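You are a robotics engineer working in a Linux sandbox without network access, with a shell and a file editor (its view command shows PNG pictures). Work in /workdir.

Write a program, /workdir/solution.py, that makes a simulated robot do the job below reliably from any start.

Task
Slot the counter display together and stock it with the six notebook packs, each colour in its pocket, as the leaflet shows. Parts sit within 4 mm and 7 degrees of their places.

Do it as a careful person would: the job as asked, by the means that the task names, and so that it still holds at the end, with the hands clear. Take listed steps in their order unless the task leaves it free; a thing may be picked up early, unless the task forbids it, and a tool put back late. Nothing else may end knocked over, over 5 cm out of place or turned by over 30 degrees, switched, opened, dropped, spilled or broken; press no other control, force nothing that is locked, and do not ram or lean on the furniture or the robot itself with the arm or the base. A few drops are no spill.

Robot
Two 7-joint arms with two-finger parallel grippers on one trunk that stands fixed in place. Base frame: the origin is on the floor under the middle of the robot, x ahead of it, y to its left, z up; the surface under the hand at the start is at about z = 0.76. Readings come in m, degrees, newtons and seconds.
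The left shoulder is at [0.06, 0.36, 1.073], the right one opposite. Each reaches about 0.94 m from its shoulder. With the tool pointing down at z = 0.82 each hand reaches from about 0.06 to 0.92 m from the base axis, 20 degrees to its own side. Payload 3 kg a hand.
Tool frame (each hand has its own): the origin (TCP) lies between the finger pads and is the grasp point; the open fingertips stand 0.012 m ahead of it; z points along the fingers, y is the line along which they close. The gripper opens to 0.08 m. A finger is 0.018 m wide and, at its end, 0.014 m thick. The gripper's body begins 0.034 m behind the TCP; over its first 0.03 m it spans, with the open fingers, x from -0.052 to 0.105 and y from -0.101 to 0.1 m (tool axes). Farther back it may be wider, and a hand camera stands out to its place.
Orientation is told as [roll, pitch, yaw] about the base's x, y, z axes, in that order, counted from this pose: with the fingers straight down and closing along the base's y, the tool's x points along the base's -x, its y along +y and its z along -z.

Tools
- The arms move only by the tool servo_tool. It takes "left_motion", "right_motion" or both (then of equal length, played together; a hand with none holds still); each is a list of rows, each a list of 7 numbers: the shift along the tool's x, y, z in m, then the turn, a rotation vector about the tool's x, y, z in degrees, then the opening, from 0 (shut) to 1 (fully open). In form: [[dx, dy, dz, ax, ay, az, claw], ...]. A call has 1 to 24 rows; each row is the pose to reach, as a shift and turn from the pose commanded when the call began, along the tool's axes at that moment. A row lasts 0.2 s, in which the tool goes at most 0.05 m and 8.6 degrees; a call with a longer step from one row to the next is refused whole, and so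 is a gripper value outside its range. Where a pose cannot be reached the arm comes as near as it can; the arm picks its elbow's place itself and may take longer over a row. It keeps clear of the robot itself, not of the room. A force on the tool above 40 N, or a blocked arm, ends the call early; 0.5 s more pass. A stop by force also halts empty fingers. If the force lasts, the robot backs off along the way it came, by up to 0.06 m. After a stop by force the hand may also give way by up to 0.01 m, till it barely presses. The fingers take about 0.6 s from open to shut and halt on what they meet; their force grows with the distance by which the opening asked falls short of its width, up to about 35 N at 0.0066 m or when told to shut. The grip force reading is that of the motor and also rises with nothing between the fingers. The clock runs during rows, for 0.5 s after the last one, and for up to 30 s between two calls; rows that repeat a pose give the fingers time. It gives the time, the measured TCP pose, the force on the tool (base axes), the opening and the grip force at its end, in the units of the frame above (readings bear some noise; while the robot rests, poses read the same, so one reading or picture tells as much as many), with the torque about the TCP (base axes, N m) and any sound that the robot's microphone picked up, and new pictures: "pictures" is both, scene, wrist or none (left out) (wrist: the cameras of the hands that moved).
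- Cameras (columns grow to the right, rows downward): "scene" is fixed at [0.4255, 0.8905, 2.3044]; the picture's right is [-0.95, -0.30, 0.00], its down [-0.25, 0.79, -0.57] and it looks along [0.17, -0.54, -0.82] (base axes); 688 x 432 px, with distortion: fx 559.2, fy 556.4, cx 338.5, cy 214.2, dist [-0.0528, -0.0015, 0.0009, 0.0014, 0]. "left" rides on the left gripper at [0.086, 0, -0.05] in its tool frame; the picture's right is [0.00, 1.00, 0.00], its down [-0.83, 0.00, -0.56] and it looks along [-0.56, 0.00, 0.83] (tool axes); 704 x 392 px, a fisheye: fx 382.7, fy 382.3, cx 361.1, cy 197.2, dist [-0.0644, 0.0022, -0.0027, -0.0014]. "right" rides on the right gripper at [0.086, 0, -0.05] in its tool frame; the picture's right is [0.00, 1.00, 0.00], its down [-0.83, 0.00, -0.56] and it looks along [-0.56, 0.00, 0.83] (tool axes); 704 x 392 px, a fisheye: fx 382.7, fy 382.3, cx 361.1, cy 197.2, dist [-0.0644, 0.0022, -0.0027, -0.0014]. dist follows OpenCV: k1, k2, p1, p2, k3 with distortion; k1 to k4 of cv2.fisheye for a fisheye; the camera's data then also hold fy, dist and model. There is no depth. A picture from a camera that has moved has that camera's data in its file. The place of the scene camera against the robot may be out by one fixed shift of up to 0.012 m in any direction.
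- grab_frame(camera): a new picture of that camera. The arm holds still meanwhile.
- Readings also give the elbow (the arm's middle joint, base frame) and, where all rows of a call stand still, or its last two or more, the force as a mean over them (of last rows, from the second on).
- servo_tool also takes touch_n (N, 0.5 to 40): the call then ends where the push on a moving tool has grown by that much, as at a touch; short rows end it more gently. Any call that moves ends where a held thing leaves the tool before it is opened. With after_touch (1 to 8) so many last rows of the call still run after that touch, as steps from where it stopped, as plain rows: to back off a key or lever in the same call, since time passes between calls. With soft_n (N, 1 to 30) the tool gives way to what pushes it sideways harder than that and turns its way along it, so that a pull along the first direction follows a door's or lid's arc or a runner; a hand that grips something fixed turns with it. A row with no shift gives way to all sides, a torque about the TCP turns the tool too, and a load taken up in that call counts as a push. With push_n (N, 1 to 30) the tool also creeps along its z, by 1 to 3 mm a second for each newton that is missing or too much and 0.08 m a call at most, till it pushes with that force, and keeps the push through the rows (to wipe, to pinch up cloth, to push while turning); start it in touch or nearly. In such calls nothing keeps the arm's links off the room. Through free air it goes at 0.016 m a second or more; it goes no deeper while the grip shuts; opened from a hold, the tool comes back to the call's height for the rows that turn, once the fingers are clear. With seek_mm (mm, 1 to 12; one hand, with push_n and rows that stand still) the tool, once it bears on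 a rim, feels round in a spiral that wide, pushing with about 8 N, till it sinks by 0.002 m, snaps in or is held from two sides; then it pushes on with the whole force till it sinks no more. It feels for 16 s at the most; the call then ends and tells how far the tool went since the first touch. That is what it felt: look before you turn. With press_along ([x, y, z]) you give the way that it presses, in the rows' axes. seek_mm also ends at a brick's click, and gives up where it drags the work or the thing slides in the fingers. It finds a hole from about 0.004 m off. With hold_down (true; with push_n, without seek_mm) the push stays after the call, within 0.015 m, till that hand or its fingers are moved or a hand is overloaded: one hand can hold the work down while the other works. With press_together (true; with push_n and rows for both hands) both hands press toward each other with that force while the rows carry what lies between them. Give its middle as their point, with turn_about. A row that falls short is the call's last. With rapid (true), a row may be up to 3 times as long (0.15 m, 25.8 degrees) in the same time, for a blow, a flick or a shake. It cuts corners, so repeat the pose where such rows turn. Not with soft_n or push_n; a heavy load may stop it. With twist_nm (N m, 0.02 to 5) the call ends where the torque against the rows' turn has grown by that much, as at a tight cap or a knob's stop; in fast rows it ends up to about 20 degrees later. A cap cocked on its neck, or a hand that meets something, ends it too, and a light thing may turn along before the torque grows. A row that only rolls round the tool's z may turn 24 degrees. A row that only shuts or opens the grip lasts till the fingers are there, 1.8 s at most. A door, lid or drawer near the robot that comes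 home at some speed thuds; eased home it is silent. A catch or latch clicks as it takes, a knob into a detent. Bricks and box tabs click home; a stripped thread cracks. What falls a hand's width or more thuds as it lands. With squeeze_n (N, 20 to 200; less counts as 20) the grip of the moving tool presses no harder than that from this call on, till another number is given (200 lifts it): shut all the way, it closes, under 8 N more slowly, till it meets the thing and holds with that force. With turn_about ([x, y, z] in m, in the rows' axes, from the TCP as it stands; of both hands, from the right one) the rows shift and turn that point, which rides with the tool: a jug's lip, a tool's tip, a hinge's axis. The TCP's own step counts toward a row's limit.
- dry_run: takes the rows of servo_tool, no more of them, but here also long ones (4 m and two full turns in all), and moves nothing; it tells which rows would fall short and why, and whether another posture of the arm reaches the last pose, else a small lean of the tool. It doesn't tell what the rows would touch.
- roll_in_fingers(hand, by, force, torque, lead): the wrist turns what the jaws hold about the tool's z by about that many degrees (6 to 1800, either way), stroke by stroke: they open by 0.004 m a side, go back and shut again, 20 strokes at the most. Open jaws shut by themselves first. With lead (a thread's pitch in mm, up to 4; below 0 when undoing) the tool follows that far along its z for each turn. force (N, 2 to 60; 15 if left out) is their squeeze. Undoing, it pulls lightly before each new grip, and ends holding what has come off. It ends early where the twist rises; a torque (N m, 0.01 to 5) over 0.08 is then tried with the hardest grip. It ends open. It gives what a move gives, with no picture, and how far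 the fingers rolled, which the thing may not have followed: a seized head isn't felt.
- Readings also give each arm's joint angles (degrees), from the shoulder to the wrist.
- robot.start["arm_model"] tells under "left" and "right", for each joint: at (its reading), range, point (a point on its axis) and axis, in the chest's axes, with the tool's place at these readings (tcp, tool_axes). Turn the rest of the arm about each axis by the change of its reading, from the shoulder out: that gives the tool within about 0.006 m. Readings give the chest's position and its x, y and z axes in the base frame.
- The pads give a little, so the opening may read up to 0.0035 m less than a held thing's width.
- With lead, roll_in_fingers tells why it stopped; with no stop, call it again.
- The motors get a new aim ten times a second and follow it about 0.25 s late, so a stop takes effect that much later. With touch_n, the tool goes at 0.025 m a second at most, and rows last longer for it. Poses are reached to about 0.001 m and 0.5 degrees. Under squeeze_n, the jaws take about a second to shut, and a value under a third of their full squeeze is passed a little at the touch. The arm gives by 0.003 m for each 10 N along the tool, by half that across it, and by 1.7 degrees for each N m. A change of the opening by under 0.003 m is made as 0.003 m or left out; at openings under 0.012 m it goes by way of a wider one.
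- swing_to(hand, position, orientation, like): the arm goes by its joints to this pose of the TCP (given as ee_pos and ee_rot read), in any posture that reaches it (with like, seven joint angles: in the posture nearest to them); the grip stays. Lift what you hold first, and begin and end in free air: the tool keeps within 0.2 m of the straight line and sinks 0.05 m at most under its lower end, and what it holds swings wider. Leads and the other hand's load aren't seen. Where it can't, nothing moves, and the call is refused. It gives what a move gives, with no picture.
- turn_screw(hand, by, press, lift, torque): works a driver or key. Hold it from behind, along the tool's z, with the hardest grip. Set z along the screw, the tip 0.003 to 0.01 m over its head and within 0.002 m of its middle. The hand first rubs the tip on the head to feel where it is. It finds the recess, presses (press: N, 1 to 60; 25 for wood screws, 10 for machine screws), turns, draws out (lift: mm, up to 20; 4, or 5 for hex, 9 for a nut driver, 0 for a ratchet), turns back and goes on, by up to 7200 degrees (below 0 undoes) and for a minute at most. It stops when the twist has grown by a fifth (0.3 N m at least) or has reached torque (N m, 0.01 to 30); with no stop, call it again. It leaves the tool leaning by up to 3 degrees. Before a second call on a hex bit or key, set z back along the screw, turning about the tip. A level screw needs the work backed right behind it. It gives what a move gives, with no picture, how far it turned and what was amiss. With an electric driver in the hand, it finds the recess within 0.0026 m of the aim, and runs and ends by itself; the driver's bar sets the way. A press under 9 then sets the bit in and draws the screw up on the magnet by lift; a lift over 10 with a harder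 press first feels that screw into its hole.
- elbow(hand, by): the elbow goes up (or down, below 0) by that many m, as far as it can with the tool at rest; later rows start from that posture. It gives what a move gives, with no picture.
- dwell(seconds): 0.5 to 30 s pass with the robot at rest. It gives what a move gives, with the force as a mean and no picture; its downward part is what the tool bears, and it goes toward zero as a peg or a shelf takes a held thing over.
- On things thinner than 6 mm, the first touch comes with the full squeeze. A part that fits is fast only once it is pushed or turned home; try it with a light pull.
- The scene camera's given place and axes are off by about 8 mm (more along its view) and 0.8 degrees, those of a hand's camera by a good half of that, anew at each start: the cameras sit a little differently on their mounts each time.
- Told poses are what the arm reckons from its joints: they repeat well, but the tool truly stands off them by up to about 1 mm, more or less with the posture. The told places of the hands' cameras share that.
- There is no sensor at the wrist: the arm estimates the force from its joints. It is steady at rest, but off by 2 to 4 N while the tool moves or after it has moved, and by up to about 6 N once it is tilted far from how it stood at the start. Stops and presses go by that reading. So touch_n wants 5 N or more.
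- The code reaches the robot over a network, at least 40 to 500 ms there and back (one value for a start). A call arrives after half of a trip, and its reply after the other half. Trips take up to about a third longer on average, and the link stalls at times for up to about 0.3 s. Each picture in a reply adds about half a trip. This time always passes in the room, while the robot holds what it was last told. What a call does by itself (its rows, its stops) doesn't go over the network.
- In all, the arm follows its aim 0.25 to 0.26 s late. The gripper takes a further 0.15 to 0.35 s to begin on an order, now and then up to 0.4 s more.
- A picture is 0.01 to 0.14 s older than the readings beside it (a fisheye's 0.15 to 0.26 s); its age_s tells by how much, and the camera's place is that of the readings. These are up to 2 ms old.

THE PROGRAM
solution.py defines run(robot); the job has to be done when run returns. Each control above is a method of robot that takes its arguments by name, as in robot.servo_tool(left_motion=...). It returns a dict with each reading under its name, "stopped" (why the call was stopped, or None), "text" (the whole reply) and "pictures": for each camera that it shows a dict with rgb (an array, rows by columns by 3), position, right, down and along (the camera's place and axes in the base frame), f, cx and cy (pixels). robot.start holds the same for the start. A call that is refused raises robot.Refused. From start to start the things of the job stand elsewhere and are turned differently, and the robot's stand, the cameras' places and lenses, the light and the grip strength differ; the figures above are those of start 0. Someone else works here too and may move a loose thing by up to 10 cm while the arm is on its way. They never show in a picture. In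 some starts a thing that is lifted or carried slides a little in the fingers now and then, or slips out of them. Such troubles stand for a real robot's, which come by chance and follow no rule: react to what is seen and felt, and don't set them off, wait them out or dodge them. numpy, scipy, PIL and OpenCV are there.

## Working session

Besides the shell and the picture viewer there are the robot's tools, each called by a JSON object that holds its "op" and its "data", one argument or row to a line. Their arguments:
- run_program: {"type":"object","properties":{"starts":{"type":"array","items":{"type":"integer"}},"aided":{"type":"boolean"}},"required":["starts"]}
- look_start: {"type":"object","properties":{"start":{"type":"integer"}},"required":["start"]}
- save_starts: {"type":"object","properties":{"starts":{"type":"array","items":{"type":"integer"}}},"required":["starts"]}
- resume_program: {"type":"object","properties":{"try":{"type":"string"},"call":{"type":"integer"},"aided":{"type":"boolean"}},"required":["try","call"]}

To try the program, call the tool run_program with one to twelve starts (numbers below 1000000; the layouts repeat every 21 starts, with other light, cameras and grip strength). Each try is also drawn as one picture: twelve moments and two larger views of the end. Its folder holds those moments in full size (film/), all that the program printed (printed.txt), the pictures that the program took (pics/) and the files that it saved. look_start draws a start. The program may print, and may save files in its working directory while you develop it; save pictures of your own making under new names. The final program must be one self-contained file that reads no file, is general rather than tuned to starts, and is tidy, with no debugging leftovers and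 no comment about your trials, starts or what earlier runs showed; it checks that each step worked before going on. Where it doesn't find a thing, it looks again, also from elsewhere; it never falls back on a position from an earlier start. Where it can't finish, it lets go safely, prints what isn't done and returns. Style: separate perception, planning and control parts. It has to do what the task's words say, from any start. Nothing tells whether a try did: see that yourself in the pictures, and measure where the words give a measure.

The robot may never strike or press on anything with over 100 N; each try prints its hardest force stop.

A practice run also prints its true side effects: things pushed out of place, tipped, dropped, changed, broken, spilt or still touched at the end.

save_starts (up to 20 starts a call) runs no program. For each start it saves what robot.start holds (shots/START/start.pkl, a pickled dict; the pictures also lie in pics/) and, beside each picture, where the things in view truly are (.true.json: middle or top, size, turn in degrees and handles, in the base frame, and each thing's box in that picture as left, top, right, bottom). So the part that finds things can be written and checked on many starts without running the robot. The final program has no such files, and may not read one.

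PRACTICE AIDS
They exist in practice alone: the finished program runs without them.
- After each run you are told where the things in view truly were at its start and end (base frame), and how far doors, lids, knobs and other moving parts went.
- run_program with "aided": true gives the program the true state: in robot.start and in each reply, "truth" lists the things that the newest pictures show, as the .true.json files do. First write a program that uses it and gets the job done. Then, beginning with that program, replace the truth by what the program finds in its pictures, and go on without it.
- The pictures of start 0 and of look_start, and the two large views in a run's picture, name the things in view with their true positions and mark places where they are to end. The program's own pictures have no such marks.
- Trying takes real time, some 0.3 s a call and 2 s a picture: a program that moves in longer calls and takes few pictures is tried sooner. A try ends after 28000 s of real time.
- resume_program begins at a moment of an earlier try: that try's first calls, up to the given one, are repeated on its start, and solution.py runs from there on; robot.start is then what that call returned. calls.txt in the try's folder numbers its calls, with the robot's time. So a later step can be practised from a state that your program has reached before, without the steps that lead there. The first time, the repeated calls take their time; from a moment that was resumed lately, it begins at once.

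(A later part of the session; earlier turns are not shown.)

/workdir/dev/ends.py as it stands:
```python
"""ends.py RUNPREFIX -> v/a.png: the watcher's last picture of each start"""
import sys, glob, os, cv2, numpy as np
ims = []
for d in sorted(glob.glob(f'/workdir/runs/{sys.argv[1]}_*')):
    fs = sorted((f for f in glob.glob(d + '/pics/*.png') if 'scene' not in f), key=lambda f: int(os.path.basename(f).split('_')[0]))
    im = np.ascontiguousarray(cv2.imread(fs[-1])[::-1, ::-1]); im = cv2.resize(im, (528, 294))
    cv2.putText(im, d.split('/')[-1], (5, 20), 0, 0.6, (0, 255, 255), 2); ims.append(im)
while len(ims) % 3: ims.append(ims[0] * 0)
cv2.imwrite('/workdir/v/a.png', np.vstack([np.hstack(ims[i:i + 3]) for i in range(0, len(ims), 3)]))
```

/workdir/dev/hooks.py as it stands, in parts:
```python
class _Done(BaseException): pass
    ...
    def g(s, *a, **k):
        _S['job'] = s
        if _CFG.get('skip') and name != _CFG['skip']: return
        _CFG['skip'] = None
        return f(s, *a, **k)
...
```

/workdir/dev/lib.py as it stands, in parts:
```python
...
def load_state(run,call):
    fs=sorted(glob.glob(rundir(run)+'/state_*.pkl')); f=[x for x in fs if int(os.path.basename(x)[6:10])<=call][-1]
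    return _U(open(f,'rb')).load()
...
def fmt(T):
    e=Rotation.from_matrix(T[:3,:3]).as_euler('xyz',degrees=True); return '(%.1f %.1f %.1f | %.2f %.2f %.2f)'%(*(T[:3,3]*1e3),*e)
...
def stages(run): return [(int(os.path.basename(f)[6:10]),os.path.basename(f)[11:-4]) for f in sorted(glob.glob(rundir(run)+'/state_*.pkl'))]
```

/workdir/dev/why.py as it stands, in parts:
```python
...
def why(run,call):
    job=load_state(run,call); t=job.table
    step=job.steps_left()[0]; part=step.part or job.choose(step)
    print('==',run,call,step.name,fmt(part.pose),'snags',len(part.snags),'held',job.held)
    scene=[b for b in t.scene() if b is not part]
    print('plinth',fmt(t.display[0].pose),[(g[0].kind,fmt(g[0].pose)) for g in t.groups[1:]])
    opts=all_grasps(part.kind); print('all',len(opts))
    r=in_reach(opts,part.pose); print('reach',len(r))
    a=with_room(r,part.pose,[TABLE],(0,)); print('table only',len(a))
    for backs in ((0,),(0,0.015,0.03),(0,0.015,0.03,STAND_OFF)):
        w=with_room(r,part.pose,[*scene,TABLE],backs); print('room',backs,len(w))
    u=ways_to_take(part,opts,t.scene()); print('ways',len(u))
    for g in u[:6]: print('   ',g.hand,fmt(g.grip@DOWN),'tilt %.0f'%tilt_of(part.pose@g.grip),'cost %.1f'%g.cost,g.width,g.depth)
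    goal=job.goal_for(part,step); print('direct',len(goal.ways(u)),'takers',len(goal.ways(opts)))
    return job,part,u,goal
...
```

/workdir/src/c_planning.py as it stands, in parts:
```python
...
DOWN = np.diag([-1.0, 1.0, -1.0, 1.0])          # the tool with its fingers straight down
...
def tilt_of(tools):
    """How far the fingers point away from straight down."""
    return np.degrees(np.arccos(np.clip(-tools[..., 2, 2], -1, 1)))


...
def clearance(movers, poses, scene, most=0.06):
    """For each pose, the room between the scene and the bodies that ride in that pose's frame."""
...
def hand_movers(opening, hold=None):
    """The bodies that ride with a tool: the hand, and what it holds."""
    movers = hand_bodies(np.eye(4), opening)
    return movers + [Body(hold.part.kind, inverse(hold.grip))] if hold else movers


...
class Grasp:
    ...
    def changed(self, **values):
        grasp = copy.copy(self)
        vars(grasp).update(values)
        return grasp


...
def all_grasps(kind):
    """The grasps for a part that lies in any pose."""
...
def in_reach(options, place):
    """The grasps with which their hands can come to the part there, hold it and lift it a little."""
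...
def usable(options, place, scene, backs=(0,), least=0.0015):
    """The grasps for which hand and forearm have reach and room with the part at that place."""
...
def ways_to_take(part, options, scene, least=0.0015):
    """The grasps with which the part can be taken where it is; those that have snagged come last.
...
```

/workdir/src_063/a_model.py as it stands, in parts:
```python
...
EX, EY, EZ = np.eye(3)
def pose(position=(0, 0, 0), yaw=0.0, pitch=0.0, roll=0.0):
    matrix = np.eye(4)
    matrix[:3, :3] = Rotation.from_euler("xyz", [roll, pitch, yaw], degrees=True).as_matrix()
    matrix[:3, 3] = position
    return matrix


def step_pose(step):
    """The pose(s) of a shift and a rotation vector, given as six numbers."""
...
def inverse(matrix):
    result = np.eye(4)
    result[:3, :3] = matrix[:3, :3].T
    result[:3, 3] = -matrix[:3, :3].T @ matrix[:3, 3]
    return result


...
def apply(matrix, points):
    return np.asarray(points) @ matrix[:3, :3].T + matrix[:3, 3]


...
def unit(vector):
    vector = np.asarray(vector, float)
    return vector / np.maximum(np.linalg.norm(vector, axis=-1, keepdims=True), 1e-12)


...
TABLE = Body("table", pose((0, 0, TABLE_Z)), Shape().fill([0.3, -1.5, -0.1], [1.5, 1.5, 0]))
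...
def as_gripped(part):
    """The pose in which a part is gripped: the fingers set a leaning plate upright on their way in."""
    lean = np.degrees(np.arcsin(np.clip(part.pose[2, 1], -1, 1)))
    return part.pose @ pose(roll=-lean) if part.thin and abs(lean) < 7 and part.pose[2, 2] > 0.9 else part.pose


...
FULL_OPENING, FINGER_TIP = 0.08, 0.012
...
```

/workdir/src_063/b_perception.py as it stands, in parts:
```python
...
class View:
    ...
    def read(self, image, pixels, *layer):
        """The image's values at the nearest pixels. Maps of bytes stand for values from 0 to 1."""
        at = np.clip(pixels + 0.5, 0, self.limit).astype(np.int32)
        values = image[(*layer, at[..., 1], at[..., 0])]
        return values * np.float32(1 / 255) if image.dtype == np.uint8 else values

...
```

```bash
cd /workdir && cat dev/p3.py; cat dev/lib.py; cat build.py; ls runs/064_start46/*.pkl | tail; ls dev
```

```text
exec(open('/workdir/dev/lib.py').read())
import time
for run,call in (('064_start46',673),('038_start44',876)):
    job=load_state(run,call); t=job.table
    part=[g[0] for g in t.loose if g[0].kind=='pack'][0]
    for b in t.scene(): b.__dict__.setdefault('misses',0)
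    print(run,fmt(part.pose),part.middle,[(b.name,fmt(b.pose)) for b in t.racks[1]], fmt(t.display[0].pose))
    step=[s for s in job.steps if s.name==part.name][0]
    goal=job.goal_for(part,step)
    t0=time.time(); w=ways_to_hook(part,t.scene()); print(len(w),time.time()-t0)
    for g in w: print('  ',g.hand,fmt(part.pose@g.hook.grip@DOWN),fmt(part.pose@g.tipping@g.grip@DOWN),round(g.cost,2),len(goal.ways([g])))
    t0=time.time(); g=plan_pick(part,t.scene(),goal); print(g and fmt(g.grip),time.time()-t0)
import sys, pickle, time, glob
import numpy as np
np.set_printoptions(precision=4,suppress=True,linewidth=200)
src="".join(open(f).read() for f in sorted(glob.glob("/workdir/src/[a-e]*_*.py")))
exec(compile(src,'solution','exec'))
def mkview(p,mount=np.eye(4)):
    T=np.eye(4); T[:3,3],T[:3,:3]=p['ee']; far=pose((0,0,5))
    h=p['hand']; o='left' if h=='right' else 'right'
    return View(p,h,mount,{h:T,o:far},{h:p['width'],o:0.08})
def overlay(view,bodies,scene,sc=2,crop=None,match=True):
    im=cv2.resize(np.ascontiguousarray(view.rgb[:,:,::-1]),None,fx=sc,fy=sc,interpolation=cv2.INTER_CUBIC)
    for l in outlines([view],bodies,scene,2000):
        px=view.project(l.points); ok=l.borne_out()
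        for (u,v),o in zip(px,ok):
            cv2.circle(im,(int(((u+.5)*sc-.5)*16),int(((v+.5)*sc-.5)*16)),14,(0,255,0) if o else (255,0,255),-1,cv2.LINE_AA,4)
    return np.ascontiguousarray(im[::-1,::-1])
def mosaic(ims,nc,fn='/workdir/v/a.png'):
    ims=list(ims)
    while len(ims)%nc: ims.append(ims[0]*0)
    cv2.imwrite(fn,np.vstack([np.hstack(ims[i:i+nc]) for i in range(0,len(ims),nc)]))
def at(kind,contents,place):
    g=loaded(kind,contents); place_bodies(g,place); return g
import json, os
_CAM=np.eye(4); _CAM[:3,:3]=np.array([[0,1,0],[-0.829,0,-0.559],[-0.559,0,0.829]]).T; _CAM[:3,3]=[0.086,0,-0.05]; _CAM=rigid(_CAM)
class _U(pickle.Unpickler):
    def persistent_load(s,i): return SHAPES[i[1:]] if i[0]=='S' else None if i=='R' else globals()[i[1:]]
def rundir(run): return sorted(glob.glob(f'/workdir/runs/{run}*'))[0]
def load_state(run,call):
    fs=sorted(glob.glob(rundir(run)+'/state_*.pkl')); f=[x for x in fs if int(os.path.basename(x)[6:10])<=call][-1]
    return _U(open(f,'rb')).load()
def picfile(run,call):
    d=rundir(run)
    files=sorted((f for f in glob.glob(d+'/pics/*.png') if not os.path.basename(f).startswith('000_')),key=lambda f:int(os.path.basename(f).split('_')[0]))
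    grabs=[int(l.split()[0]) for l in open(d+'/calls.txt') if 'grab_frame' in l]
    n=min(len(files),len(grabs))
    return files[-n:][int(np.argmin([abs(g-call) for g in grabs[-n:]]))]
def view_of(run,call,mounts,width=0.08):
    f=picfile(run,call); p=json.load(open(f[:-4]+'.json')); p['rgb']=cv2.imread(f)[:,:,::-1].copy()
    h='left' if 'left' in os.path.basename(f) else 'right'; T=np.eye(4); T[:3,:3]=np.array([p['right'],p['down'],p['along']]).T; T[:3,3]=p['position']
    return View(p,h,mounts[h],{h:rigid(T)@inverse(_CAM),OTHER[h]:pose((0,0,5))},{h:width,OTHER[h]:0.08})
def fmt(T):
    e=Rotation.from_matrix(T[:3,:3]).as_euler('xyz',degrees=True); return '(%.1f %.1f %.1f | %.2f %.2f %.2f)'%(*(T[:3,3]*1e3),*e)
def dd(a,b):
    s=pose_step(inverse(a)@b); return '(%.2f %.2f %.2f | %.2f %.2f %.2f)'%(*(s[:3]*1e3),*s[3:])
def grabs(run,a,b): return [int(l.split()[0]) for l in open(rundir(run)+'/calls.txt') if 'grab_frame' in l and a<int(l.split()[0])<=b]
def stages(run): return [(int(os.path.basename(f)[6:10]),os.path.basename(f)[11:-4]) for f in sorted(glob.glob(rundir(run)+'/state_*.pkl'))]
#!/usr/bin/env python3
"""build.py final | build.py [key=value ...] [state=runs/.../state_xxx.pkl]"""
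import sys, glob, base64, zlib, re
src = ''.join(open(f).read() for f in sorted(glob.glob('/workdir/src/[a-e]*_*.py')))
if sys.argv[1:] != ['final']:
    cfg = {}; exp = ''
    for a in sys.argv[1:]:
        k, v = a.split('=')
        if k == 'state':
            cfg['state'] = base64.b64encode(zlib.compress(open(v, 'rb').read())).decode()
            cfg['call'] = int(re.search(r'state_(\d+)', v).group(1)); cfg['skip'] = re.search(r'state_\d+_(survey|bring_plinth|calibrate|fit|lost)', v).group(1).replace('lost', 'fit'); print('resume at call', cfg['call'])
        elif k == 'exp': exp = open(v).read()
        else: cfg[k] = eval(v)
    src += open('/workdir/dev/tail.py').read().replace('__HOOKS__', open('/workdir/dev/hooks.py').read()).replace('__CFG__', repr(cfg)) + exp
compile(src, 'solution.py', 'exec')
open('/workdir/solution.py', 'w').write(src)
print(len(src.splitlines()), 'lines')
runs/064_start46/state_0459_fit_tall_riser.pkl
runs/064_start46/state_0489_fit_tall_riser.pkl
runs/064_start46/state_0517_fit_blue_pack.pkl
runs/064_start46/state_0545_fit_orange_pack.pkl
runs/064_start46/state_0577_fit_red_pack.pkl
runs/064_start46/state_0610_fit_green_pack.pkl
runs/064_start46/state_0642_fit_pink_pack.pkl
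runs/064_start46/state_0673_fit_pink_pack.pkl
runs/064_start46/state_0673_lost.pkl
runs/064_start46/state_0678_fit_pink_pack.pkl
L.sh
base.py
c1.py
c2.py
c3.py
c4.py
chk.py
chk2.py
cover.py
dbg2.py
dbg3.py
dbg4.py
dbg5.py
dbg_carry.py
e1.py
edge1.py
ends.py
ev.sh
fk.py
fork.py
h1.py
h2.py
h3.py
he0_left.npy
he0_right.npy
hooks.py
last.sh
lay.py
layouts.pkl
lib.py
m1.py
m2.py
m3.py
m4.py
m5.py
m6.py
m7.py
meas.py
mini.py
p1.py
p2.py
p3.py
paper.py
pfit.py
pic.py
pp.sh
s2.py
show.py
slips.py
sub.py
survey_old.py
t1.py
t10.py
t11.py
t12.py
t13.py
t14.py
t2.py
t20.py
t3.py
t4.py
t5.py
t6.py
t7.py
t8.py
t9.py
tail.py
top.py
w.sh
w1.py
why.py
x_board.py
x_down.py
x_drop.py
x_drop2.py
x_flip.py
x_grip.py
x_pinch.py
x_press.py
x_roll.py
x_roll2.py
x_roll3.py
x_turn.py
x_two.py
x_wall.py
zone.py
```

```bash
cd /workdir && sed -i "s/(('064_start46',673),('038_start44',876))/(('064_start46',678),)/" dev/p3.py && python dev/p3.py; python - <<'E'
exec(open('/workdir/dev/lib.py').read())
print(stages('038_start44')[-8:])
E
cat dev/hooks.py; cat dev/tail.py
```

```text
064_start46 (750.9 -201.5 799.8 | 90.21 -0.07 -95.19) [ 0.6777 -0.1948  0.7995] [('pack rack', '(732.3 -266.2 760.0 | -0.00 -0.00 -94.36)'), ('purple pack', '(667.5 -326.4 766.0 | -0.00 -0.00 -94.36)')] (522.4 32.8 760.0 | -0.00 0.00 -86.52)
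0 0.9269313812255859
None 0.782001256942749
[(747, 'fit_red_pack'), (782, 'fit_green_pack'), (816, 'fit_pink_pack'), (847, 'fit_purple_pack'), (857, 'fit_purple_pack'), (875, 'fit_purple_pack'), (875, 'lost'), (879, 'fit_purple_pack')]
class _Done(BaseException): pass
def _rel(tb, p): return _fmt(inverse(tb.display[0].pose) @ p.pose)
_wrap(Table, 'read', None, lambda s, c, r, views: (_log('read ->', r, *[f"\n      {g[0].kind} {_fmt(g[0].pose)} sup {support(views, g, s.scene()):.2f}" for g in s.groups], [p.name for p in s.racks[1][1:]]), _save('read', views, s.scene(), s.scene(), r is not None)))
_wrap(Table, 'calibrate', None, lambda s, c, r, views, groups: (_log('mounts', *[_d(np.eye(4), s.mounts[h]) for h in HANDS], 'plinth', _fmt(s.display[0].pose)), len(groups) == 1 and _save('calib', views, groups[0], s.scene())))
_wrap(Table, 'confirm', lambda s, v, g, *a, **k: g[0].pose, lambda s, c, r, views, g, *a, **k: ((not r or gap_between(c, g[0].pose)[0] > 0.001) and _log('  confirm', g[0].kind, r, _d(c, g[0].pose), 'sup %.2f' % support(views, g, s.scene())), not r and _save('NOconfirm ' + g[0].kind, views, g, s.scene(), True)))
_wrap(Table, 'find_again', lambda s, v, g: g[0].pose, lambda s, c, r, views, g: (_log('  find_again', g[0].kind, r, _d(c, g[0].pose)), _save('again ' + g[0].kind, views, g, s.scene(), True)))
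_wrap(Table, 'find_lost', lambda s, v, p, near: _dump(_S['job'], 'lost'), lambda s, c, r, views, p, near: (_log('  FOUND' if r else '  NOT FOUND', p.name, len(views), _fmt(p.pose), 'rel', _rel(s, p), 'sup %.2f' % support(views, [p], s.scene())), _save('lost ' + p.name, views, [p], s.scene(), True)))
_wrap(Table, 'measure_part', lambda s, v, p, *a, **k: p.pose, lambda s, c, r, views, p, *a, **k: (_log('  part', p.name, r, _d(c, p.pose), 'sup %.2f' % support(views, [p], s.scene())), _save('part ' + p.name, views, [p], s.scene(), not r)))
_wrap(Table, 'measure_held', lambda s, v, p, *a, **k: (p.pose, s.display[0].pose), lambda s, c, r, views, p, *a, **k: (_log('  held', r, 'moved', _d(c[0], p.pose), 'disp', _d(c[1], s.display[0].pose), 'rel', _rel(s, p), 'sup', *['%.2f' % support([v], [p], [*s.scene(), p]) for v in views]), _save('held ' + p.name, views, [p, *s.display], [*s.scene(), p], not r)))
_wrap(Table, 'measure_offered', lambda s, v, p, *a, **k: p.pose, lambda s, c, r, views, p, *a, **k: (_log('  offered', r, 'moved', _d(c, p.pose), 'sup', *['%.2f' % support([v], [p], [*s.scene(), p]) for v in views]), _save('offered ' + p.name, views, [p], [*s.scene(), p], True)))
def _stage(name):
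    def before(s, *a, **k):
        tag = name + (' ' + a[0].name if a else '')
        _S['stage'] = _S.get('stage', 0) + 1; _S['job'] = s
        _dump(s, tag); _log('=====', tag)
        if _S['stage'] > _CFG.get('stages', 99): raise _Done()
    _wrap(Job, name, before)
    f = getattr(Job, name)
    def g(s, *a, **k):
        _S['job'] = s
        if _CFG.get('skip') and name != _CFG['skip']: return
        _CFG['skip'] = None
        return f(s, *a, **k)
    setattr(Job, name, g)
for _n in ('survey', 'bring_plinth', 'calibrate', 'fit'): _stage(_n)
_wrap(Handling, 'close_on', None, lambda s, c, r, g, pl: _log(' close_on', g.part.name, g.hand, _fmt(g.grip @ DOWN), 'tool', _fmt(g.part.pose @ g.grip @ DOWN), r, 'w', s.arms.opening(g.hand)))
_wrap(Handling, 'lower', None, lambda s, c, r, h, d, *a: _log('  lower %.1f left %.1f' % (d * 1e3, r * 1e3)))
_wrap(Handling, 'drag', lambda s, g, h, t, n: _log(' drag', g.kind, h, len(t), _fmt(t[0] @ DOWN), _fmt(t[-1] @ DOWN)), lambda s, c, r, g, *a: _log(' dragged to', _fmt(g.pose)))
_wrap(Job, 'carry_plinth', lambda s, g: _log(' turn from', _fmt(s.table.display[0].pose)), lambda s, c, r, *a: _log(' turned', r, _fmt(s.table.display[0].pose)))
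_wrap(Handling, 'rise_and_see', lambda s, hands, b, place: _log('  expected', _fmt(place)))
_wrap(Arms, 'follow', None, lambda s, c, r, paths, **k: len(paths) > 1 and _log('  two hands', len(paths['left']), 'Q', s.state['left_joint angles'], s.state['right_joint angles'], 'F', s.force('left'), s.force('right'), 'miss', *['%.1f' % (1e3 * gap_between(s.tool(h), paths[h][-1])[0]) for h in HANDS]))
_wrap(Job, 'true_up', lambda s, st: _log(' TRUEUP', _rel(s.table, st.part)), lambda s, c, r, st: _log(' trued', _rel(s.table, st.part)))
_fs = fit_shifted
def fit_shifted(views, body, others):
    b = body.pose; _fs(views, body, others)
    if body.pose is not b: _log('  SHIFTED', body.kind, _d(b, body.pose))
_wrap(Job, 'slide_rack', lambda s, r, g: _log(' slide', r[0].kind, _d(r[0].pose, g)))
_wrap(Handling, 'nudge', lambda s, r, k: _log(' nudge', r.kind, _fmt(r.pose)))
_wrap(Handling, 'hand_over', lambda s, h, g: _log(' HANDOVER from', h))
_wrap(Handling, 'put_down', lambda s, h, p: _log(' put_down', s.held[h].part.name, _fmt(p)))
_travel = Arms.travel
def _trav(s, hand, path, *a, **k):
    start = s.aim[hand]; q = s.state[hand + '_joint angles']
    try: return _travel(s, hand, path, *a, **k)
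    except Trouble as e:
        w = Wrist(hand, path[-1])
        if 'lost what' not in str(e): _log('TRAVEL FAIL', hand, _fmt(start @ DOWN), '->', _fmt(path[-1] @ DOWN), 'at', _fmt(s.tool(hand) @ DOWN), 'q', q, '->', s.state[hand + '_joint angles'], 'wrist %.3f tw %.0f bend %.0f roll %.0f' % (w.stretch, w.twist, w.bend, w.roll), 'other', _fmt(s.tool(OTHER[hand]) @ DOWN), 'elbows', s.state['left_elbow'], s.state['right_elbow'], 'WHY', s.state['text'][:300].replace('\n', ' '))
        raise
Arms.travel = _trav
_wrap(Job, 'insert', None, lambda s, c, r, h, place: _log(' inserted, height %.1f drop %.1f' % (s.height_over(h, place) * 1e3, r * 1e3)))
_wrap(Job, 'has_gone_in', None, lambda s, c, r, *a: r or _log('  NOT IN'))
_rw = right_way_round
def right_way_round(views, part, scene, last):
    b = part.pose; r = _rw(views, part, scene, last); _log('  way round', part.name, _d(b, r)); return r
_wrap(Arms, 'unwind', lambda s, h, t: (s.state[h + '_joint angles'], _S['t']), lambda s, c, r, h, t: _log('  unwind', h, c[0], '->', s.state[h + '_joint angles'], '%.1fs' % (_S['t'] - c[1])))
_ti = Trouble.__init__
def _tinit(s, *a): _ti(s, *a); _log('  Trouble:', *a)
Trouble.__init__ = _tinit
_wrap(Job, 'recover', lambda s, *a: _log('RECOVER'))
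def _lose(s, part):
    if part not in s.lost:
        _log('SLIP/LOST', part.name, _fmt(part.pose)); _S['robot'].grab_frame(camera='scene')
_wrap(Table, 'lose', _lose)
_wrap(Handling, 'lift_out', lambda s, h: _log(' lift', s.held[h].part.name, h))
if _CFG.get('goon'):
    _persist = Job.persist
    def _pers(s, action, *a):
        try: return _persist(s, action, *a)
        except Trouble as e:
            if not a: raise
            _log('GAVE UP on', a[0].name, e); _S['robot'].grab_frame(camera='scene')
            s.finish(); s.steps.remove(a[0]); s.table.lost = []
    Job.persist = _pers
if 'attempts' in _CFG: ATTEMPTS = _CFG['attempts']


# ---------------- DEV TAIL ----------------
import pickle as _pk, base64 as _b64, time as _tm, traceback as _tb, zlib as _zl
np.set_printoptions(precision=4, suppress=True, linewidth=220)
_CFG = __CFG__
_S = dict(n=0, t=0.0, truth={}, job=None, k=0, shots={})
def _log(*a):
    line = ' '.join(map(str, (f"[{_S['n']:4d} {_S['t']:6.1f}]", *a))); open('log.txt', 'a').write(line + '\n'); _S['last'] = line[-160:]
def _fmt(T):
    e = Rotation.from_matrix(T[:3, :3]).as_euler('xyz', degrees=True)
    return '(%.1f %.1f %.1f | %.2f %.2f %.2f)' % (*(T[:3, 3] * 1e3), *e)
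def _d(a, b):
    s = pose_step(inverse(a) @ b)
    return '(%.2f %.2f %.2f | %.2f %.2f %.2f)' % (*(s[:3] * 1e3), *s[3:])
class _Robot:
    def __init__(s, r): s.r = r; s.start = r.start; s.Refused = r.Refused; _S['t'] = r.start['time_s']
    def __getattr__(s, name):
        f = getattr(s.r, name)
        def g(**kw):
            _S['n'] += 1
            out = f(**kw); _S['t'] = out.get('time_s', _S['t'])
            if out.get('truth'): _S['truth'] = out['truth']
            if name != 'grab_frame':
                hs = [h for h in HANDS if h + '_motion' in kw or kw.get('hand') == h]
                snd = [l for l in out.get('text', '').split('\n') if 'sound' in l.lower() or 'heard' in l.lower() or 'fell short' in l.lower()]
                if 'push_n' in kw and _CFG.get('pushtext'): _log(out['text'][:400])
                if out.get('stopped') or snd or 'push_n' in kw or _CFG.get('verbose') or 'touch_n' in kw:
                    _log('   .', name, {k: v for k, v in kw.items() if 'motion' not in k}, 'STOP ' + str(out['stopped']).replace('the force on the tool changed by as much as was asked', 'touch').replace('stopped in ', '').replace("; the commanded pose now lies on the row's line, as far along as the tool got", '')[:_CFG.get('stoplen', 60)] if out.get('stopped') else '', *snd,
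                         *[f"{h[0]} {np.array(out[h + '_ee_pos'])} F{out[h + '_contact_force']} w{out[h + '_gripper_width']}" for h in hs])
            return out
        return g
def _overlay(view, bodies, scene, sc=1.5):
    im = cv2.resize(np.ascontiguousarray(view.rgb[:, :, ::-1]), None, fx=sc, fy=sc, interpolation=cv2.INTER_CUBIC)
    for l in outlines([view], bodies, scene, 300):
        for (u, v), o in zip(view.project(l.points), l.borne_out()):
            cv2.circle(im, (int(((u + .5) * sc - .5) * 16), int(((v + .5) * sc - .5) * 16)), 14, (0, 255, 0) if o else (255, 0, 255), -1, cv2.LINE_AA, 4)
    return np.ascontiguousarray(im[::-1, ::-1])
def _save(tag, views, bodies, scene, force=False):
    if not (_CFG.get('overlays') or force): return
    ims = [_overlay(v, bodies, scene, 1.5 if len(views) < 3 else 1) for v in views[:8]]
    nc = 1 if len(ims) < 3 else 2
    while len(ims) % nc: ims.append(ims[0] * 0)
    _S['k'] += 1
    cv2.imwrite(f"o{_S['n']:04d}_{_S['k']:03d}_{tag.replace(' ', '_')}.jpg", np.vstack([np.hstack(ims[i:i + nc]) for i in range(0, len(ims), nc)]))
def _wrap(cls, name, before=None, after=None):
    f = getattr(cls, name)
    def g(self, *a, **k):
        ctx = before(self, *a, **k) if before else None
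        r = f(self, *a, **k)
        if after: after(self, ctx, r, *a, **k)
        return r
    setattr(cls, name, g)
__HOOKS__
class _P(_pk.Pickler):
    def persistent_id(s, o):
        if isinstance(o, Shape): return 'S' + next((k for k, v in SHAPES.items() if v is o), 'post')
        if isinstance(o, _Robot): return 'R'
        if isinstance(o, type) and o.__name__ in globals() and globals()[o.__name__] is o and o.__module__ == __name__: return 'C' + o.__name__
        return None
    def reducer_override(s, o):
        if type(o).__module__ == __name__ and not isinstance(o, (type, Shape, _Robot)) and hasattr(o, '__dict__'):
            import copyreg
            return copyreg._reconstructor, (type(o), object, None), {k: v for k, v in o.__dict__.items() if k != 'state'}
        return NotImplemented
class _U(_pk.Unpickler):
    def persistent_load(s, i): return SHAPES[i[1:]] if i[0] == 'S' else _S['robot'] if i == 'R' else globals()[i[1:]]
def _dump(job, tag):
    with open(f"state_{_S['n']:04d}_{tag.replace(' ', '_')}.pkl", 'wb') as f: _P(f).dump(job)
_run = run
def run(robot):
    import io
    _S['robot'] = robot = _Robot(robot)
    if _CFG.get('state'):
        job = _U(io.BytesIO(_zl.decompress(_b64.b64decode(_CFG['state'])))).load()
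        for b in [*job.table.scene(), *job.table.lost, *(g.part for g in job.held.values())]: b.__dict__.setdefault('fallen', False); b.__dict__.setdefault('misses', 0)
        job.arms.state = robot.start; _S['n'] = _CFG['call']
        def init(self, robot): self.__dict__.update(job.__dict__)
        Job.__init__ = init
    t = _tm.process_time()
    try: _run(robot)
    except _Done: _log('DEV STOP')
    except Exception: _log('EXC', '\n'.join(l for l in _tb.format_exc().split('\n') if ('File' in l and not l.endswith(' in g')) or l[:1] not in ' ')[-700:])
    print(_S.get('last', ''))
    _log('end; cpu %.0f' % (_tm.process_time() - t))
    if _CFG.get('shots'): _pk.dump(_S['shots'], open('shots.pkl', 'wb'))
```

```bash
cd /workdir && cat src/d_control.py; python dev/ends.py 064
```

```text
# ======================================================================================
# CONTROL
# ======================================================================================

GIVE = 0.0004                                   # of an arm, for each newton
PLAIN_POSTURE = [30, -30, 0, 140, 0, 65, 30]


class Trouble(Exception):
    """A step did not go as planned."""


class FellShort(Trouble):
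    """A hand came only near to its goal."""


class Arms:
    """Moves the arms through poses of the base frame, and keeps their latest readings."""

    ROWS = 22

    def __init__(self, robot):
        self.robot, self.state = robot, robot.start
        self.aim = {hand: self.tool(hand) for hand in HANDS}
        self.claw = {hand: min(1.0, self.opening(hand) / FULL_OPENING) for hand in HANDS}
        self.gripping = set()

    def call(self, control, **arguments):
        try:
            return getattr(self.robot, control)(**arguments)
        except self.robot.Refused as refusal:
            raise Trouble(f"the robot refused: {refusal}") from refusal

    def tool(self, hand):
        roll, pitch, yaw = self.state[f"{hand}_ee_rot"]
        return pose(self.state[f"{hand}_ee_pos"], yaw, pitch, roll) @ DOWN

    def opening(self, hand):
        return self.state[f"{hand}_gripper_width"]

    def force(self, hand):
        return np.array(self.state[f"{hand}_contact_force"])

    def holds(self, hand):
        """Whether something keeps the fingers wider apart than they were told."""
        return self.opening(hand) > self.claw[hand] * FULL_OPENING + 0.0018

    def picture(self, hand):
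        return self.call("grab_frame", camera=hand)["pictures"][hand]

    def play(self, pieces, **options):
        motions = {f"{hand}_motion": [[*pose_step(inverse(self.aim[hand]) @ tool).tolist(), self.claw[hand]]
                                      for tool in piece] for hand, piece in pieces.items()}
        self.state = self.call("servo_tool", **motions, **options)
        for hand, piece in pieces.items():
            self.aim[hand] = self.tool(hand) if self.state["stopped"] else piece[-1]

    def follow(self, paths, **options):
        """Takes each hand through its poses, one row each. Returns why it stopped early, if so."""
        for first in range(0, max(map(len, paths.values())), self.ROWS):
            self.play({hand: path[first:first + self.ROWS] for hand, path in paths.items()}, **options)
            for hand in self.gripping:
                if not self.holds(hand):
                    raise Trouble(f"the {hand} hand has lost what it held")
            if self.state["stopped"]:
                return self.state["stopped"]
        return None

    def travel(self, hand, path):
        """A move through free air."""
        stopped = self.follow({hand: path})
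        distance, angle = gap_between(self.tool(hand), path[-1])
        if not stopped and (distance > 0.002 or angle > 1):
            self.aim[hand] = self.tool(hand)
            stopped = self.follow({hand: leg(hand, self.aim[hand], path[-1]) + path[-1:]})
            distance, angle = gap_between(self.tool(hand), path[-1])
        if stopped:
            raise Trouble(f"the {hand} hand was {stopped}")
        if distance > 0.008 or angle > 3:
            self.aim[hand] = self.tool(hand)
            raise FellShort(f"the {hand} hand fell short of its goal")
        self.aim[hand] = blend(self.aim[hand], self.tool(hand), 0.3)

    def straight(self, hand, goal, step=0.03):
        self.travel(hand, leg(hand, self.aim[hand], goal, step))

    def wound_up(self, hand):
        """Whether the elbow has wandered off to one side."""
        return not -80 < self.state[f"{hand}_joint angles"][2] < 25

    def unwind(self, hand, tool):
        """Takes up the plain posture for this pose; the hand may swing wide meanwhile."""
        turn = Rotation.from_matrix((tool @ DOWN)[:3, :3]).as_euler("xyz", degrees=True)
        self.state = self.call("swing_to", hand=hand, position=tool[:3, 3].tolist(), orientation=turn.tolist(),
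                               like=PLAIN_POSTURE)
        self.aim[hand] = self.tool(hand) if self.state["stopped"] else tool

    def settle(self, hand, goal, point, tolerance=0.0003):
        """Goes to the pose, then trims it till a point of the tool's frame reads as in place."""
        self.straight(hand, goal, 0.015)
        for _ in range(3):
            miss = apply(goal, point) - apply(self.tool(hand), point)
            if np.linalg.norm(miss) < tolerance:
                break
            self.follow({hand: [pose(0.8 * miss) @ self.aim[hand]] * 2})

    def probe(self, hand, shifts, newtons=8.0):
        """Moves through shifts from the present aim till the tool touches. Tells whether it did."""
        return self.follow({hand: [pose(shift) @ self.aim[hand] for shift in shifts]}, touch_n=newtons) is not None

    def wiggle(self, hand, frame, width):
        """Presses down lightly while the tool sways along and about the axes of a level frame."""
        phases = np.linspace(0, 2 * np.pi, self.ROWS + 1)[1:]
        sways = [pose((0.5 * width * np.sin(3 * phase), width * np.sin(2 * phase), 0), 200 * width * np.sin(3 * phase))
                 for phase in phases]
        self.follow({hand: [frame @ sway @ inverse(frame) @ self.aim[hand] for sway in sways]},
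                    push_n=7, press_along=(-self.aim[hand][2, :3]).tolist())
        self.aim[hand] = raised(self.tool(hand), -GIVE * max(0, self.force(hand)[2]))

    def draw(self, hand, shifts, newtons):
        """Presses down on what the hand touches while it makes these shifts."""
        path = [pose(shift) @ self.aim[hand] for shift in shifts]
        self.follow({hand: path[:1] * 2 + path}, push_n=newtons, press_along=(-self.aim[hand][2, :3]).tolist())
        self.aim[hand] = self.tool(hand)

    def set_opening(self, hand, width, squeeze=200):
        claw = float(np.clip(width / FULL_OPENING, 0, 1))
        if claw != self.claw[hand]:
            self.claw[hand] = claw
            self.play({hand: [self.aim[hand]] * 2}, squeeze_n=squeeze)
```

```bash
cd /workdir && cat > dev/p4.py <<'E'
exec(open('/workdir/dev/lib.py').read())
import time
for run,call in (('064_start46',678),('038_start44',879)):
    job=load_state(run,call); t=job.table
    part=[g[0] for g in t.loose if g[0].kind=='pack'][0]
    scene=t.scene()
    print(run,fmt(part.pose),part.middle,[(b.name,fmt(b.pose)) for b in t.racks[1]], fmt(t.display[0].pose), part.shape.size)
    place, others = as_gripped(part), [body for body in scene if body is not part]
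    corners = apply(place, part.shape.corners)
    for grasp in all_grasps(part.kind):
        tool, middle = place @ grasp.grip, apply(inverse(grasp.grip), part.shape.middle)
        if abs(tool[2, 1]) < 0.9 or np.abs(grasp.grip[:3, 2]).max() < 0.999 or grasp.depth != 0.024 or abs(middle[0]) > 0.04:
            continue
        ahead, lower = unit(tool[:3, 2] * (1, 1, 0)), -np.sign(tool[2, 1])
        pivot = pose(corners[np.argmax(corners @ (ahead - EZ))])
        edge = apply(tool, (0, lower * grasp.width / 2, FINGER_TIP - grasp.depth))
        if ahead[0]<0.5: continue
        for tilt, under in itertools.product((45, 38,30), (0.015, 0.01)):
            tipped = pivot @ step_pose([0, 0, 0, *np.cross(EZ, ahead) * (tilt_of(tool) - tilt)]) @ inverse(pivot) @ place
            pad = apply(tipped @ grasp.grip, (0, lower * (FULL_OPENING / 2 - 0.002), FINGER_TIP - under))
            hook = grasp.changed(grip=inverse(place) @ pose(edge - pad) @ tipped @ grasp.grip, width=FULL_OPENING, depth=0.03)
            T=place@hook.grip
            cl={b.name:round(1e3*clearance(hand_movers(0.08),[T],[b],0.05)[0],1) for b in [*scene,TABLE]}
            print(grasp.hand,ahead.round(1),tilt,under,fmt(T@DOWN),'tilt %.0f'%tilt_of(T),len(in_reach([hook],place)),{k:v for k,v in cl.items() if v<8},len(ways_to_take(part,[hook],scene)),len(usable([grasp.changed(width=FULL_OPENING)], tipped, others)))
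E
python dev/p4.py 2>&1 | head -70
```

```text
064_start46 (750.9 -201.5 799.8 | 90.21 -0.07 -95.19) [ 0.6777 -0.1948  0.7995] [('pack rack', '(732.3 -266.2 760.0 | -0.00 -0.00 -94.36)'), ('purple pack', '(667.5 -326.4 766.0 | -0.00 -0.00 -94.36)')] (522.4 32.8 760.0 | -0.00 0.00 -86.52) [0.1   0.03  0.147]
left [ 1.  -0.1  0. ] 45 0.015 (636.4 -157.9 809.5 | 45.00 -0.05 -95.14) tilt 45 0 {'panel': np.float64(-15.6), 'high board': np.float64(7.3), 'tall board': np.float64(-6.4), 'tall riser': np.float64(1.5), 'pink pack': np.float64(2.0), 'table': np.float64(0.7)} 0 0
left [ 1.  -0.1  0. ] 45 0.01 (632.9 -157.6 813.0 | 45.00 -0.05 -95.14) tilt 45 0 {'panel': np.float64(-16.8), 'high board': np.float64(7.3), 'tall board': np.float64(-9.9), 'tall riser': np.float64(0.9), 'pink pack': np.float64(2.0), 'table': np.float64(4.2)} 0 0
left [ 1.  -0.1  0. ] 38 0.015 (639.2 -158.2 805.7 | 38.00 -0.04 -95.14) tilt 38 1 {'panel': np.float64(-8.0), 'high board': np.float64(7.4), 'tall board': np.float64(-6.1), 'pink pack': np.float64(2.0), 'table': np.float64(1.2)} 0 0
left [ 1.  -0.1  0. ] 38 0.01 (636.1 -157.9 809.7 | 38.00 -0.04 -95.14) tilt 38 1 {'panel': np.float64(-11.0), 'high board': np.float64(7.4), 'tall board': np.float64(-6.2), 'pink pack': np.float64(2.0), 'table': np.float64(5.1)} 0 0
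left [ 1.  -0.1  0. ] 30 0.015 (641.8 -158.4 801.1 | 30.00 -0.04 -95.13) tilt 30 1 {'panel': np.float64(1.4), 'high board': np.float64(7.5), 'tall board': np.float64(6.7), 'pink pack': np.float64(-3.3), 'table': np.float64(2.2)} 0 1
left [ 1.  -0.1  0. ] 30 0.01 (639.3 -158.2 805.4 | 30.00 -0.04 -95.13) tilt 30 1 {'panel': np.float64(-1.1), 'high board': np.float64(7.5), 'tall board': np.float64(4.2), 'pink pack': np.float64(1.1), 'table': np.float64(6.5)} 0 1
right [ 1.  -0.1  0. ] 45 0.015 (636.4 -157.9 809.5 | 45.00 -0.05 -95.14) tilt 45 0 {'panel': np.float64(-15.6), 'high board': np.float64(7.3), 'tall board': np.float64(-6.4), 'tall riser': np.float64(1.5), 'pink pack': np.float64(2.0), 'table': np.float64(0.7)} 0 0
right [ 1.  -0.1  0. ] 45 0.01 (632.9 -157.6 813.0 | 45.00 -0.05 -95.14) tilt 45 0 {'panel': np.float64(-16.8), 'high board': np.float64(7.3), 'tall board': np.float64(-9.9), 'tall riser': np.float64(0.9), 'pink pack': np.float64(2.0), 'table': np.float64(4.2)} 0 0
right [ 1.  -0.1  0. ] 38 0.015 (639.2 -158.2 805.7 | 38.00 -0.04 -95.14) tilt 38 0 {'panel': np.float64(-8.0), 'high board': np.float64(7.4), 'tall board': np.float64(-6.1), 'pink pack': np.float64(2.0), 'table': np.float64(1.2)} 0 0
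right [ 1.  -0.1  0. ] 38 0.01 (636.1 -157.9 809.7 | 38.00 -0.04 -95.14) tilt 38 0 {'panel': np.float64(-11.0), 'high board': np.float64(7.4), 'tall board': np.float64(-6.2), 'pink pack': np.float64(2.0), 'table': np.float64(5.1)} 0 0
right [ 1.  -0.1  0. ] 30 0.015 (641.8 -158.4 801.1 | 30.00 -0.04 -95.13) tilt 30 0 {'panel': np.float64(1.4), 'high board': np.float64(7.5), 'tall board': np.float64(6.7), 'pink pack': np.float64(-3.3), 'table': np.float64(2.2)} 0 0
right [ 1.  -0.1  0. ] 30 0.01 (639.3 -158.2 805.4 | 30.00 -0.04 -95.13) tilt 30 0 {'panel': np.float64(-1.1), 'high board': np.float64(7.5), 'tall board': np.float64(4.2), 'pink pack': np.float64(1.1), 'table': np.float64(6.5)} 0 0
left [ 1.  -0.1  0. ] 45 0.015 (636.4 -157.9 809.5 | -45.00 0.05 84.86) tilt 45 0 {'high board': np.float64(7.3), 'pink pack': np.float64(2.0), 'table': np.float64(0.7)} 0 0
left [ 1.  -0.1  0. ] 45 0.01 (632.9 -157.6 813.0 | -45.00 0.05 84.86) tilt 45 0 {'high board': np.float64(7.3), 'pink pack': np.float64(2.0), 'table': np.float64(4.2)} 0 0
left [ 1.  -0.1  0. ] 38 0.015 (639.2 -158.2 805.7 | -38.00 0.04 84.86) tilt 38 1 {'high board': np.float64(7.4), 'pink pack': np.float64(2.0), 'table': np.float64(1.2)} 0 0
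left [ 1.  -0.1  0. ] 38 0.01 (636.1 -157.9 809.7 | -38.00 0.04 84.86) tilt 38 1 {'high board': np.float64(7.4), 'pink pack': np.float64(2.0), 'table': np.float64(5.1)} 0 0
left [ 1.  -0.1  0. ] 30 0.015 (641.8 -158.4 801.1 | -30.00 0.04 84.87) tilt 30 1 {'high board': np.float64(7.5), 'pink pack': np.float64(-3.3), 'table': np.float64(2.2)} 0 0
left [ 1.  -0.1  0. ] 30 0.01 (639.3 -158.2 805.4 | -30.00 0.04 84.87) tilt 30 1 {'high board': np.float64(7.5), 'pink pack': np.float64(1.1), 'table': np.float64(6.5)} 0 0
right [ 1.  -0.1  0. ] 45 0.015 (636.4 -157.9 809.5 | -45.00 0.05 84.86) tilt 45 0 {'high board': np.float64(7.3), 'pink pack': np.float64(2.0), 'table': np.float64(0.7)} 0 0
right [ 1.  -0.1  0. ] 45 0.01 (632.9 -157.6 813.0 | -45.00 0.05 84.86) tilt 45 0 {'high board': np.float64(7.3), 'pink pack': np.float64(2.0), 'table': np.float64(4.2)} 0 0
right [ 1.  -0.1  0. ] 38 0.015 (639.2 -158.2 805.7 | -38.00 0.04 84.86) tilt 38 0 {'high board': np.float64(7.4), 'pink pack': np.float64(2.0), 'table': np.float64(1.2)} 0 0
right [ 1.  -0.1  0. ] 38 0.01 (636.1 -157.9 809.7 | -38.00 0.04 84.86) tilt 38 0 {'high board': np.float64(7.4), 'pink pack': np.float64(2.0), 'table': np.float64(5.1)} 0 0
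right [ 1.  -0.1  0. ] 30 0.015 (641.8 -158.4 801.1 | -30.00 0.04 84.87) tilt 30 0 {'high board': np.float64(7.5), 'pink pack': np.float64(-3.3), 'table': np.float64(2.2)} 0 0
right [ 1.  -0.1  0. ] 30 0.01 (639.3 -158.2 805.4 | -30.00 0.04 84.87) tilt 30 0 {'high board': np.float64(7.5), 'pink pack': np.float64(1.1), 'table': np.float64(6.5)} 0 0
left [ 1.  -0.1  0. ] 45 0.015 (633.4 -190.8 809.5 | 45.00 -0.05 -95.14) tilt 45 1 {'panel': np.float64(2.5), 'tall board': np.float64(-6.6), 'pink pack': np.float64(2.0), 'table': np.float64(0.7)} 0 0
left [ 1.  -0.1  0. ] 45 0.01 (629.9 -190.5 813.0 | 45.00 -0.05 -95.14) tilt 45 1 {'panel': np.float64(1.9), 'tall board': np.float64(-8.9), 'pink pack': np.float64(2.0), 'table': np.float64(4.2)} 0 0
left [ 1.  -0.1  0. ] 38 0.015 (636.2 -191.0 805.8 | 38.00 -0.04 -95.14) tilt 38 1 {'panel': np.float64(3.6), 'tall board': np.float64(1.1), 'pink pack': np.float64(2.0), 'table': np.float64(1.2)} 0 1
left [ 1.  -0.1  0. ] 38 0.01 (633.1 -190.8 809.7 | 38.00 -0.04 -95.14) tilt 38 1 {'panel': np.float64(3.1), 'tall board': np.float64(-2.0), 'pink pack': np.float64(2.0), 'table': np.float64(5.2)} 0 1
left [ 1.  -0.1  0. ] 30 0.015 (638.8 -191.3 801.2 | 30.00 -0.04 -95.13) tilt 30 1 {'panel': np.float64(4.9), 'pink pack': np.float64(-3.3), 'table': np.float64(2.3)} 0 1
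left [ 1.  -0.1  0. ] 30 0.01 (636.3 -191.0 805.5 | 30.00 -0.04 -95.13) tilt 30 1 {'panel': np.float64(4.6), 'tall board': np.float64(7.9), 'pink pack': np.float64(1.1), 'table': np.float64(6.6)} 0 1
right [ 1.  -0.1  0. ] 45 0.015 (633.4 -190.8 809.5 | 45.00 -0.05 -95.14) tilt 45 0 {'panel': np.float64(2.5), 'tall board': np.float64(-6.6), 'pink pack': np.float64(2.0), 'table': np.float64(0.7)} 0 0
right [ 1.  -0.1  0. ] 45 0.01 (629.9 -190.5 813.0 | 45.00 -0.05 -95.14) tilt 45 0 {'panel': np.float64(1.9), 'tall board': np.float64(-8.9), 'pink pack': np.float64(2.0), 'table': np.float64(4.2)} 0 0
right [ 1.  -0.1  0. ] 38 0.015 (636.2 -191.0 805.8 | 38.00 -0.04 -95.14) tilt 38 0 {'panel': np.float64(3.6), 'tall board': np.float64(1.1), 'pink pack': np.float64(2.0), 'table': np.float64(1.2)} 0 0
right [ 1.  -0.1  0. ] 38 0.01 (633.1 -190.8 809.7 | 38.00 -0.04 -95.14) tilt 38 0 {'panel': np.float64(3.1), 'tall board': np.float64(-2.0), 'pink pack': np.float64(2.0), 'table': np.float64(5.2)} 0 0
right [ 1.  -0.1  0. ] 30 0.015 (638.8 -191.3 801.2 | 30.00 -0.04 -95.13) tilt 30 0 {'panel': np.float64(4.9), 'pink pack': np.float64(-3.3), 'table': np.float64(2.3)} 0 0
right [ 1.  -0.1  0. ] 30 0.01 (636.3 -191.0 805.5 | 30.00 -0.04 -95.13) tilt 30 0 {'panel': np.float64(4.6), 'tall board': np.float64(7.9), 'pink pack': np.float64(1.1), 'table': np.float64(6.6)} 0 0
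left [ 1.  -0.1  0. ] 45 0.015 (633.4 -190.8 809.5 | -45.00 0.05 84.86) tilt 45 1 {'pink pack': np.float64(2.0), 'table': np.float64(0.7)} 0 0
left [ 1.  -0.1  0. ] 45 0.01 (629.9 -190.5 813.0 | -45.00 0.05 84.86) tilt 45 1 {'pink pack': np.float64(2.0), 'table': np.float64(4.2)} 0 0
left [ 1.  -0.1  0. ] 38 0.015 (636.2 -191.0 805.8 | -38.00 0.04 84.86) tilt 38 1 {'pink pack': np.float64(2.0), 'table': np.float64(1.2)} 0 1
left [ 1.  -0.1  0. ] 38 0.01 (633.1 -190.8 809.7 | -38.00 0.04 84.86) tilt 38 1 {'pink pack': np.float64(2.0), 'table': np.float64(5.2)} 0 1
left [ 1.  -0.1  0. ] 30 0.015 (638.8 -191.3 801.2 | -30.00 0.04 84.87) tilt 30 1 {'pink pack': np.float64(-3.3), 'table': np.float64(2.3)} 0 0
left [ 1.  -0.1  0. ] 30 0.01 (636.3 -191.0 805.5 | -30.00 0.04 84.87) tilt 30 1 {'pink pack': np.float64(1.1), 'table': np.float64(6.6)} 0 0
right [ 1.  -0.1  0. ] 45 0.015 (633.4 -190.8 809.5 | -45.00 0.05 84.86) tilt 45 0 {'pink pack': np.float64(2.0), 'table': np.float64(0.7)} 0 0
right [ 1.  -0.1  0. ] 45 0.01 (629.9 -190.5 813.0 | -45.00 0.05 84.86) tilt 45 0 {'pink pack': np.float64(2.0), 'table': np.float64(4.2)} 0 0
right [ 1.  -0.1  0. ] 38 0.015 (636.2 -191.0 805.8 | -38.00 0.04 84.86) tilt 38 0 {'pink pack': np.float64(2.0), 'table': np.float64(1.2)} 0 0
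right [ 1.  -0.1  0. ] 38 0.01 (633.1 -190.8 809.7 | -38.00 0.04 84.86) tilt 38 0 {'pink pack': np.float64(2.0), 'table': np.float64(5.2)} 0 0
right [ 1.  -0.1  0. ] 30 0.015 (638.8 -191.3 801.2 | -30.00 0.04 84.87) tilt 30 0 {'pink pack': np.float64(-3.3), 'table': np.float64(2.3)} 0 0
right [ 1.  -0.1  0. ] 30 0.01 (636.3 -191.0 805.5 | -30.00 0.04 84.87) tilt 30 0 {'pink pack': np.float64(1.1), 'table': np.float64(6.6)} 0 0
left [ 1.  -0.1  0. ] 45 0.015 (630.4 -223.6 809.5 | 45.00 -0.05 -95.14) tilt 45 1 {'pink pack': np.float64(2.0), 'table': np.float64(0.7)} 0 0
left [ 1.  -0.1  0. ] 45 0.01 (626.9 -223.3 813.1 | 45.00 -0.05 -95.14) tilt 45 1 {'pink pack': np.float64(2.0), 'table': np.float64(4.3)} 0 0
left [ 1.  -0.1  0. ] 38 0.015 (633.2 -223.9 805.8 | 38.00 -0.04 -95.14) tilt 38 1 {'pink pack': np.float64(2.0), 'table': np.float64(1.3)} 0 1
left [ 1.  -0.1  0. ] 38 0.01 (630.1 -223.6 809.8 | 38.00 -0.04 -95.14) tilt 38 1 {'pink pack': np.float64(2.0), 'table': np.float64(5.2)} 0 1
left [ 1.  -0.1  0. ] 30 0.015 (635.8 -224.1 801.2 | 30.00 -0.04 -95.13) tilt 30 1 {'pink pack': np.float64(-3.3), 'table': np.float64(2.3)} 0 1
left [ 1.  -0.1  0. ] 30 0.01 (633.3 -223.9 805.5 | 30.00 -0.04 -95.13) tilt 30 1 {'pink pack': np.float64(1.1), 'table': np.float64(6.6)} 0 1
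right [ 1.  -0.1  0. ] 45 0.015 (630.4 -223.6 809.5 | 45.00 -0.05 -95.14) tilt 45 0 {'pink pack': np.float64(2.0), 'table': np.float64(0.7)} 0 0
right [ 1.  -0.1  0. ] 45 0.01 (626.9 -223.3 813.1 | 45.00 -0.05 -95.14) tilt 45 0 {'pink pack': np.float64(2.0), 'table': np.float64(4.3)} 0 0
right [ 1.  -0.1  0. ] 38 0.015 (633.2 -223.9 805.8 | 38.00 -0.04 -95.14) tilt 38 0 {'pink pack': np.float64(2.0), 'table': np.float64(1.3)} 0 0
right [ 1.  -0.1  0. ] 38 0.01 (630.1 -223.6 809.8 | 38.00 -0.04 -95.14) tilt 38 0 {'pink pack': np.float64(2.0), 'table': np.float64(5.2)} 0 0
right [ 1.  -0.1  0. ] 30 0.015 (635.8 -224.1 801.2 | 30.00 -0.04 -95.13) tilt 30 0 {'pink pack': np.float64(-3.3), 'table': np.float64(2.3)} 0 0
right [ 1.  -0.1  0. ] 30 0.01 (633.3 -223.9 805.5 | 30.00 -0.04 -95.13) tilt 30 0 {'pink pack': np.float64(1.1), 'table': np.float64(6.6)} 0 0
left [ 1.  -0.1  0. ] 45 0.015 (630.4 -223.6 809.5 | -45.00 0.05 84.86) tilt 45 1 {'pink pack': np.float64(2.0), 'table': np.float64(0.7)} 0 0
left [ 1.  -0.1  0. ] 45 0.01 (626.9 -223.3 813.1 | -45.00 0.05 84.86) tilt 45 1 {'pink pack': np.float64(2.0), 'table': np.float64(4.3)} 0 0
left [ 1.  -0.1  0. ] 38 0.015 (633.2 -223.9 805.8 | -38.00 0.04 84.86) tilt 38 1 {'pink pack': np.float64(2.0), 'table': np.float64(1.3)} 0 1
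left [ 1.  -0.1  0. ] 38 0.01 (630.1 -223.6 809.8 | -38.00 0.04 84.86) tilt 38 1 {'pink pack': np.float64(2.0), 'table': np.float64(5.2)} 0 1
left [ 1.  -0.1  0. ] 30 0.015 (635.8 -224.1 801.2 | -30.00 0.04 84.87) tilt 30 1 {'pink pack': np.float64(-3.3), 'table': np.float64(2.3)} 0 0
left [ 1.  -0.1  0. ] 30 0.01 (633.3 -223.9 805.5 | -30.00 0.04 84.87) tilt 30 1 {'pink pack': np.float64(1.1), 'table': np.float64(6.6)} 0 0
right [ 1.  -0.1  0. ] 45 0.015 (630.4 -223.6 809.5 | -45.00 0.05 84.86) tilt 45 0 {'pink pack': np.float64(2.0), 'table': np.float64(0.7)} 0 0
right [ 1.  -0.1  0. ] 45 0.01 (626.9 -223.3 813.1 | -45.00 0.05 84.86) tilt 45 0 {'pink pack': np.float64(2.0), 'table': np.float64(4.3)} 0 0
right [ 1.  -0.1  0. ] 38 0.015 (633.2 -223.9 805.8 | -38.00 0.04 84.86) tilt 38 0 {'pink pack': np.float64(2.0), 'table': np.float64(1.3)} 0 0
```

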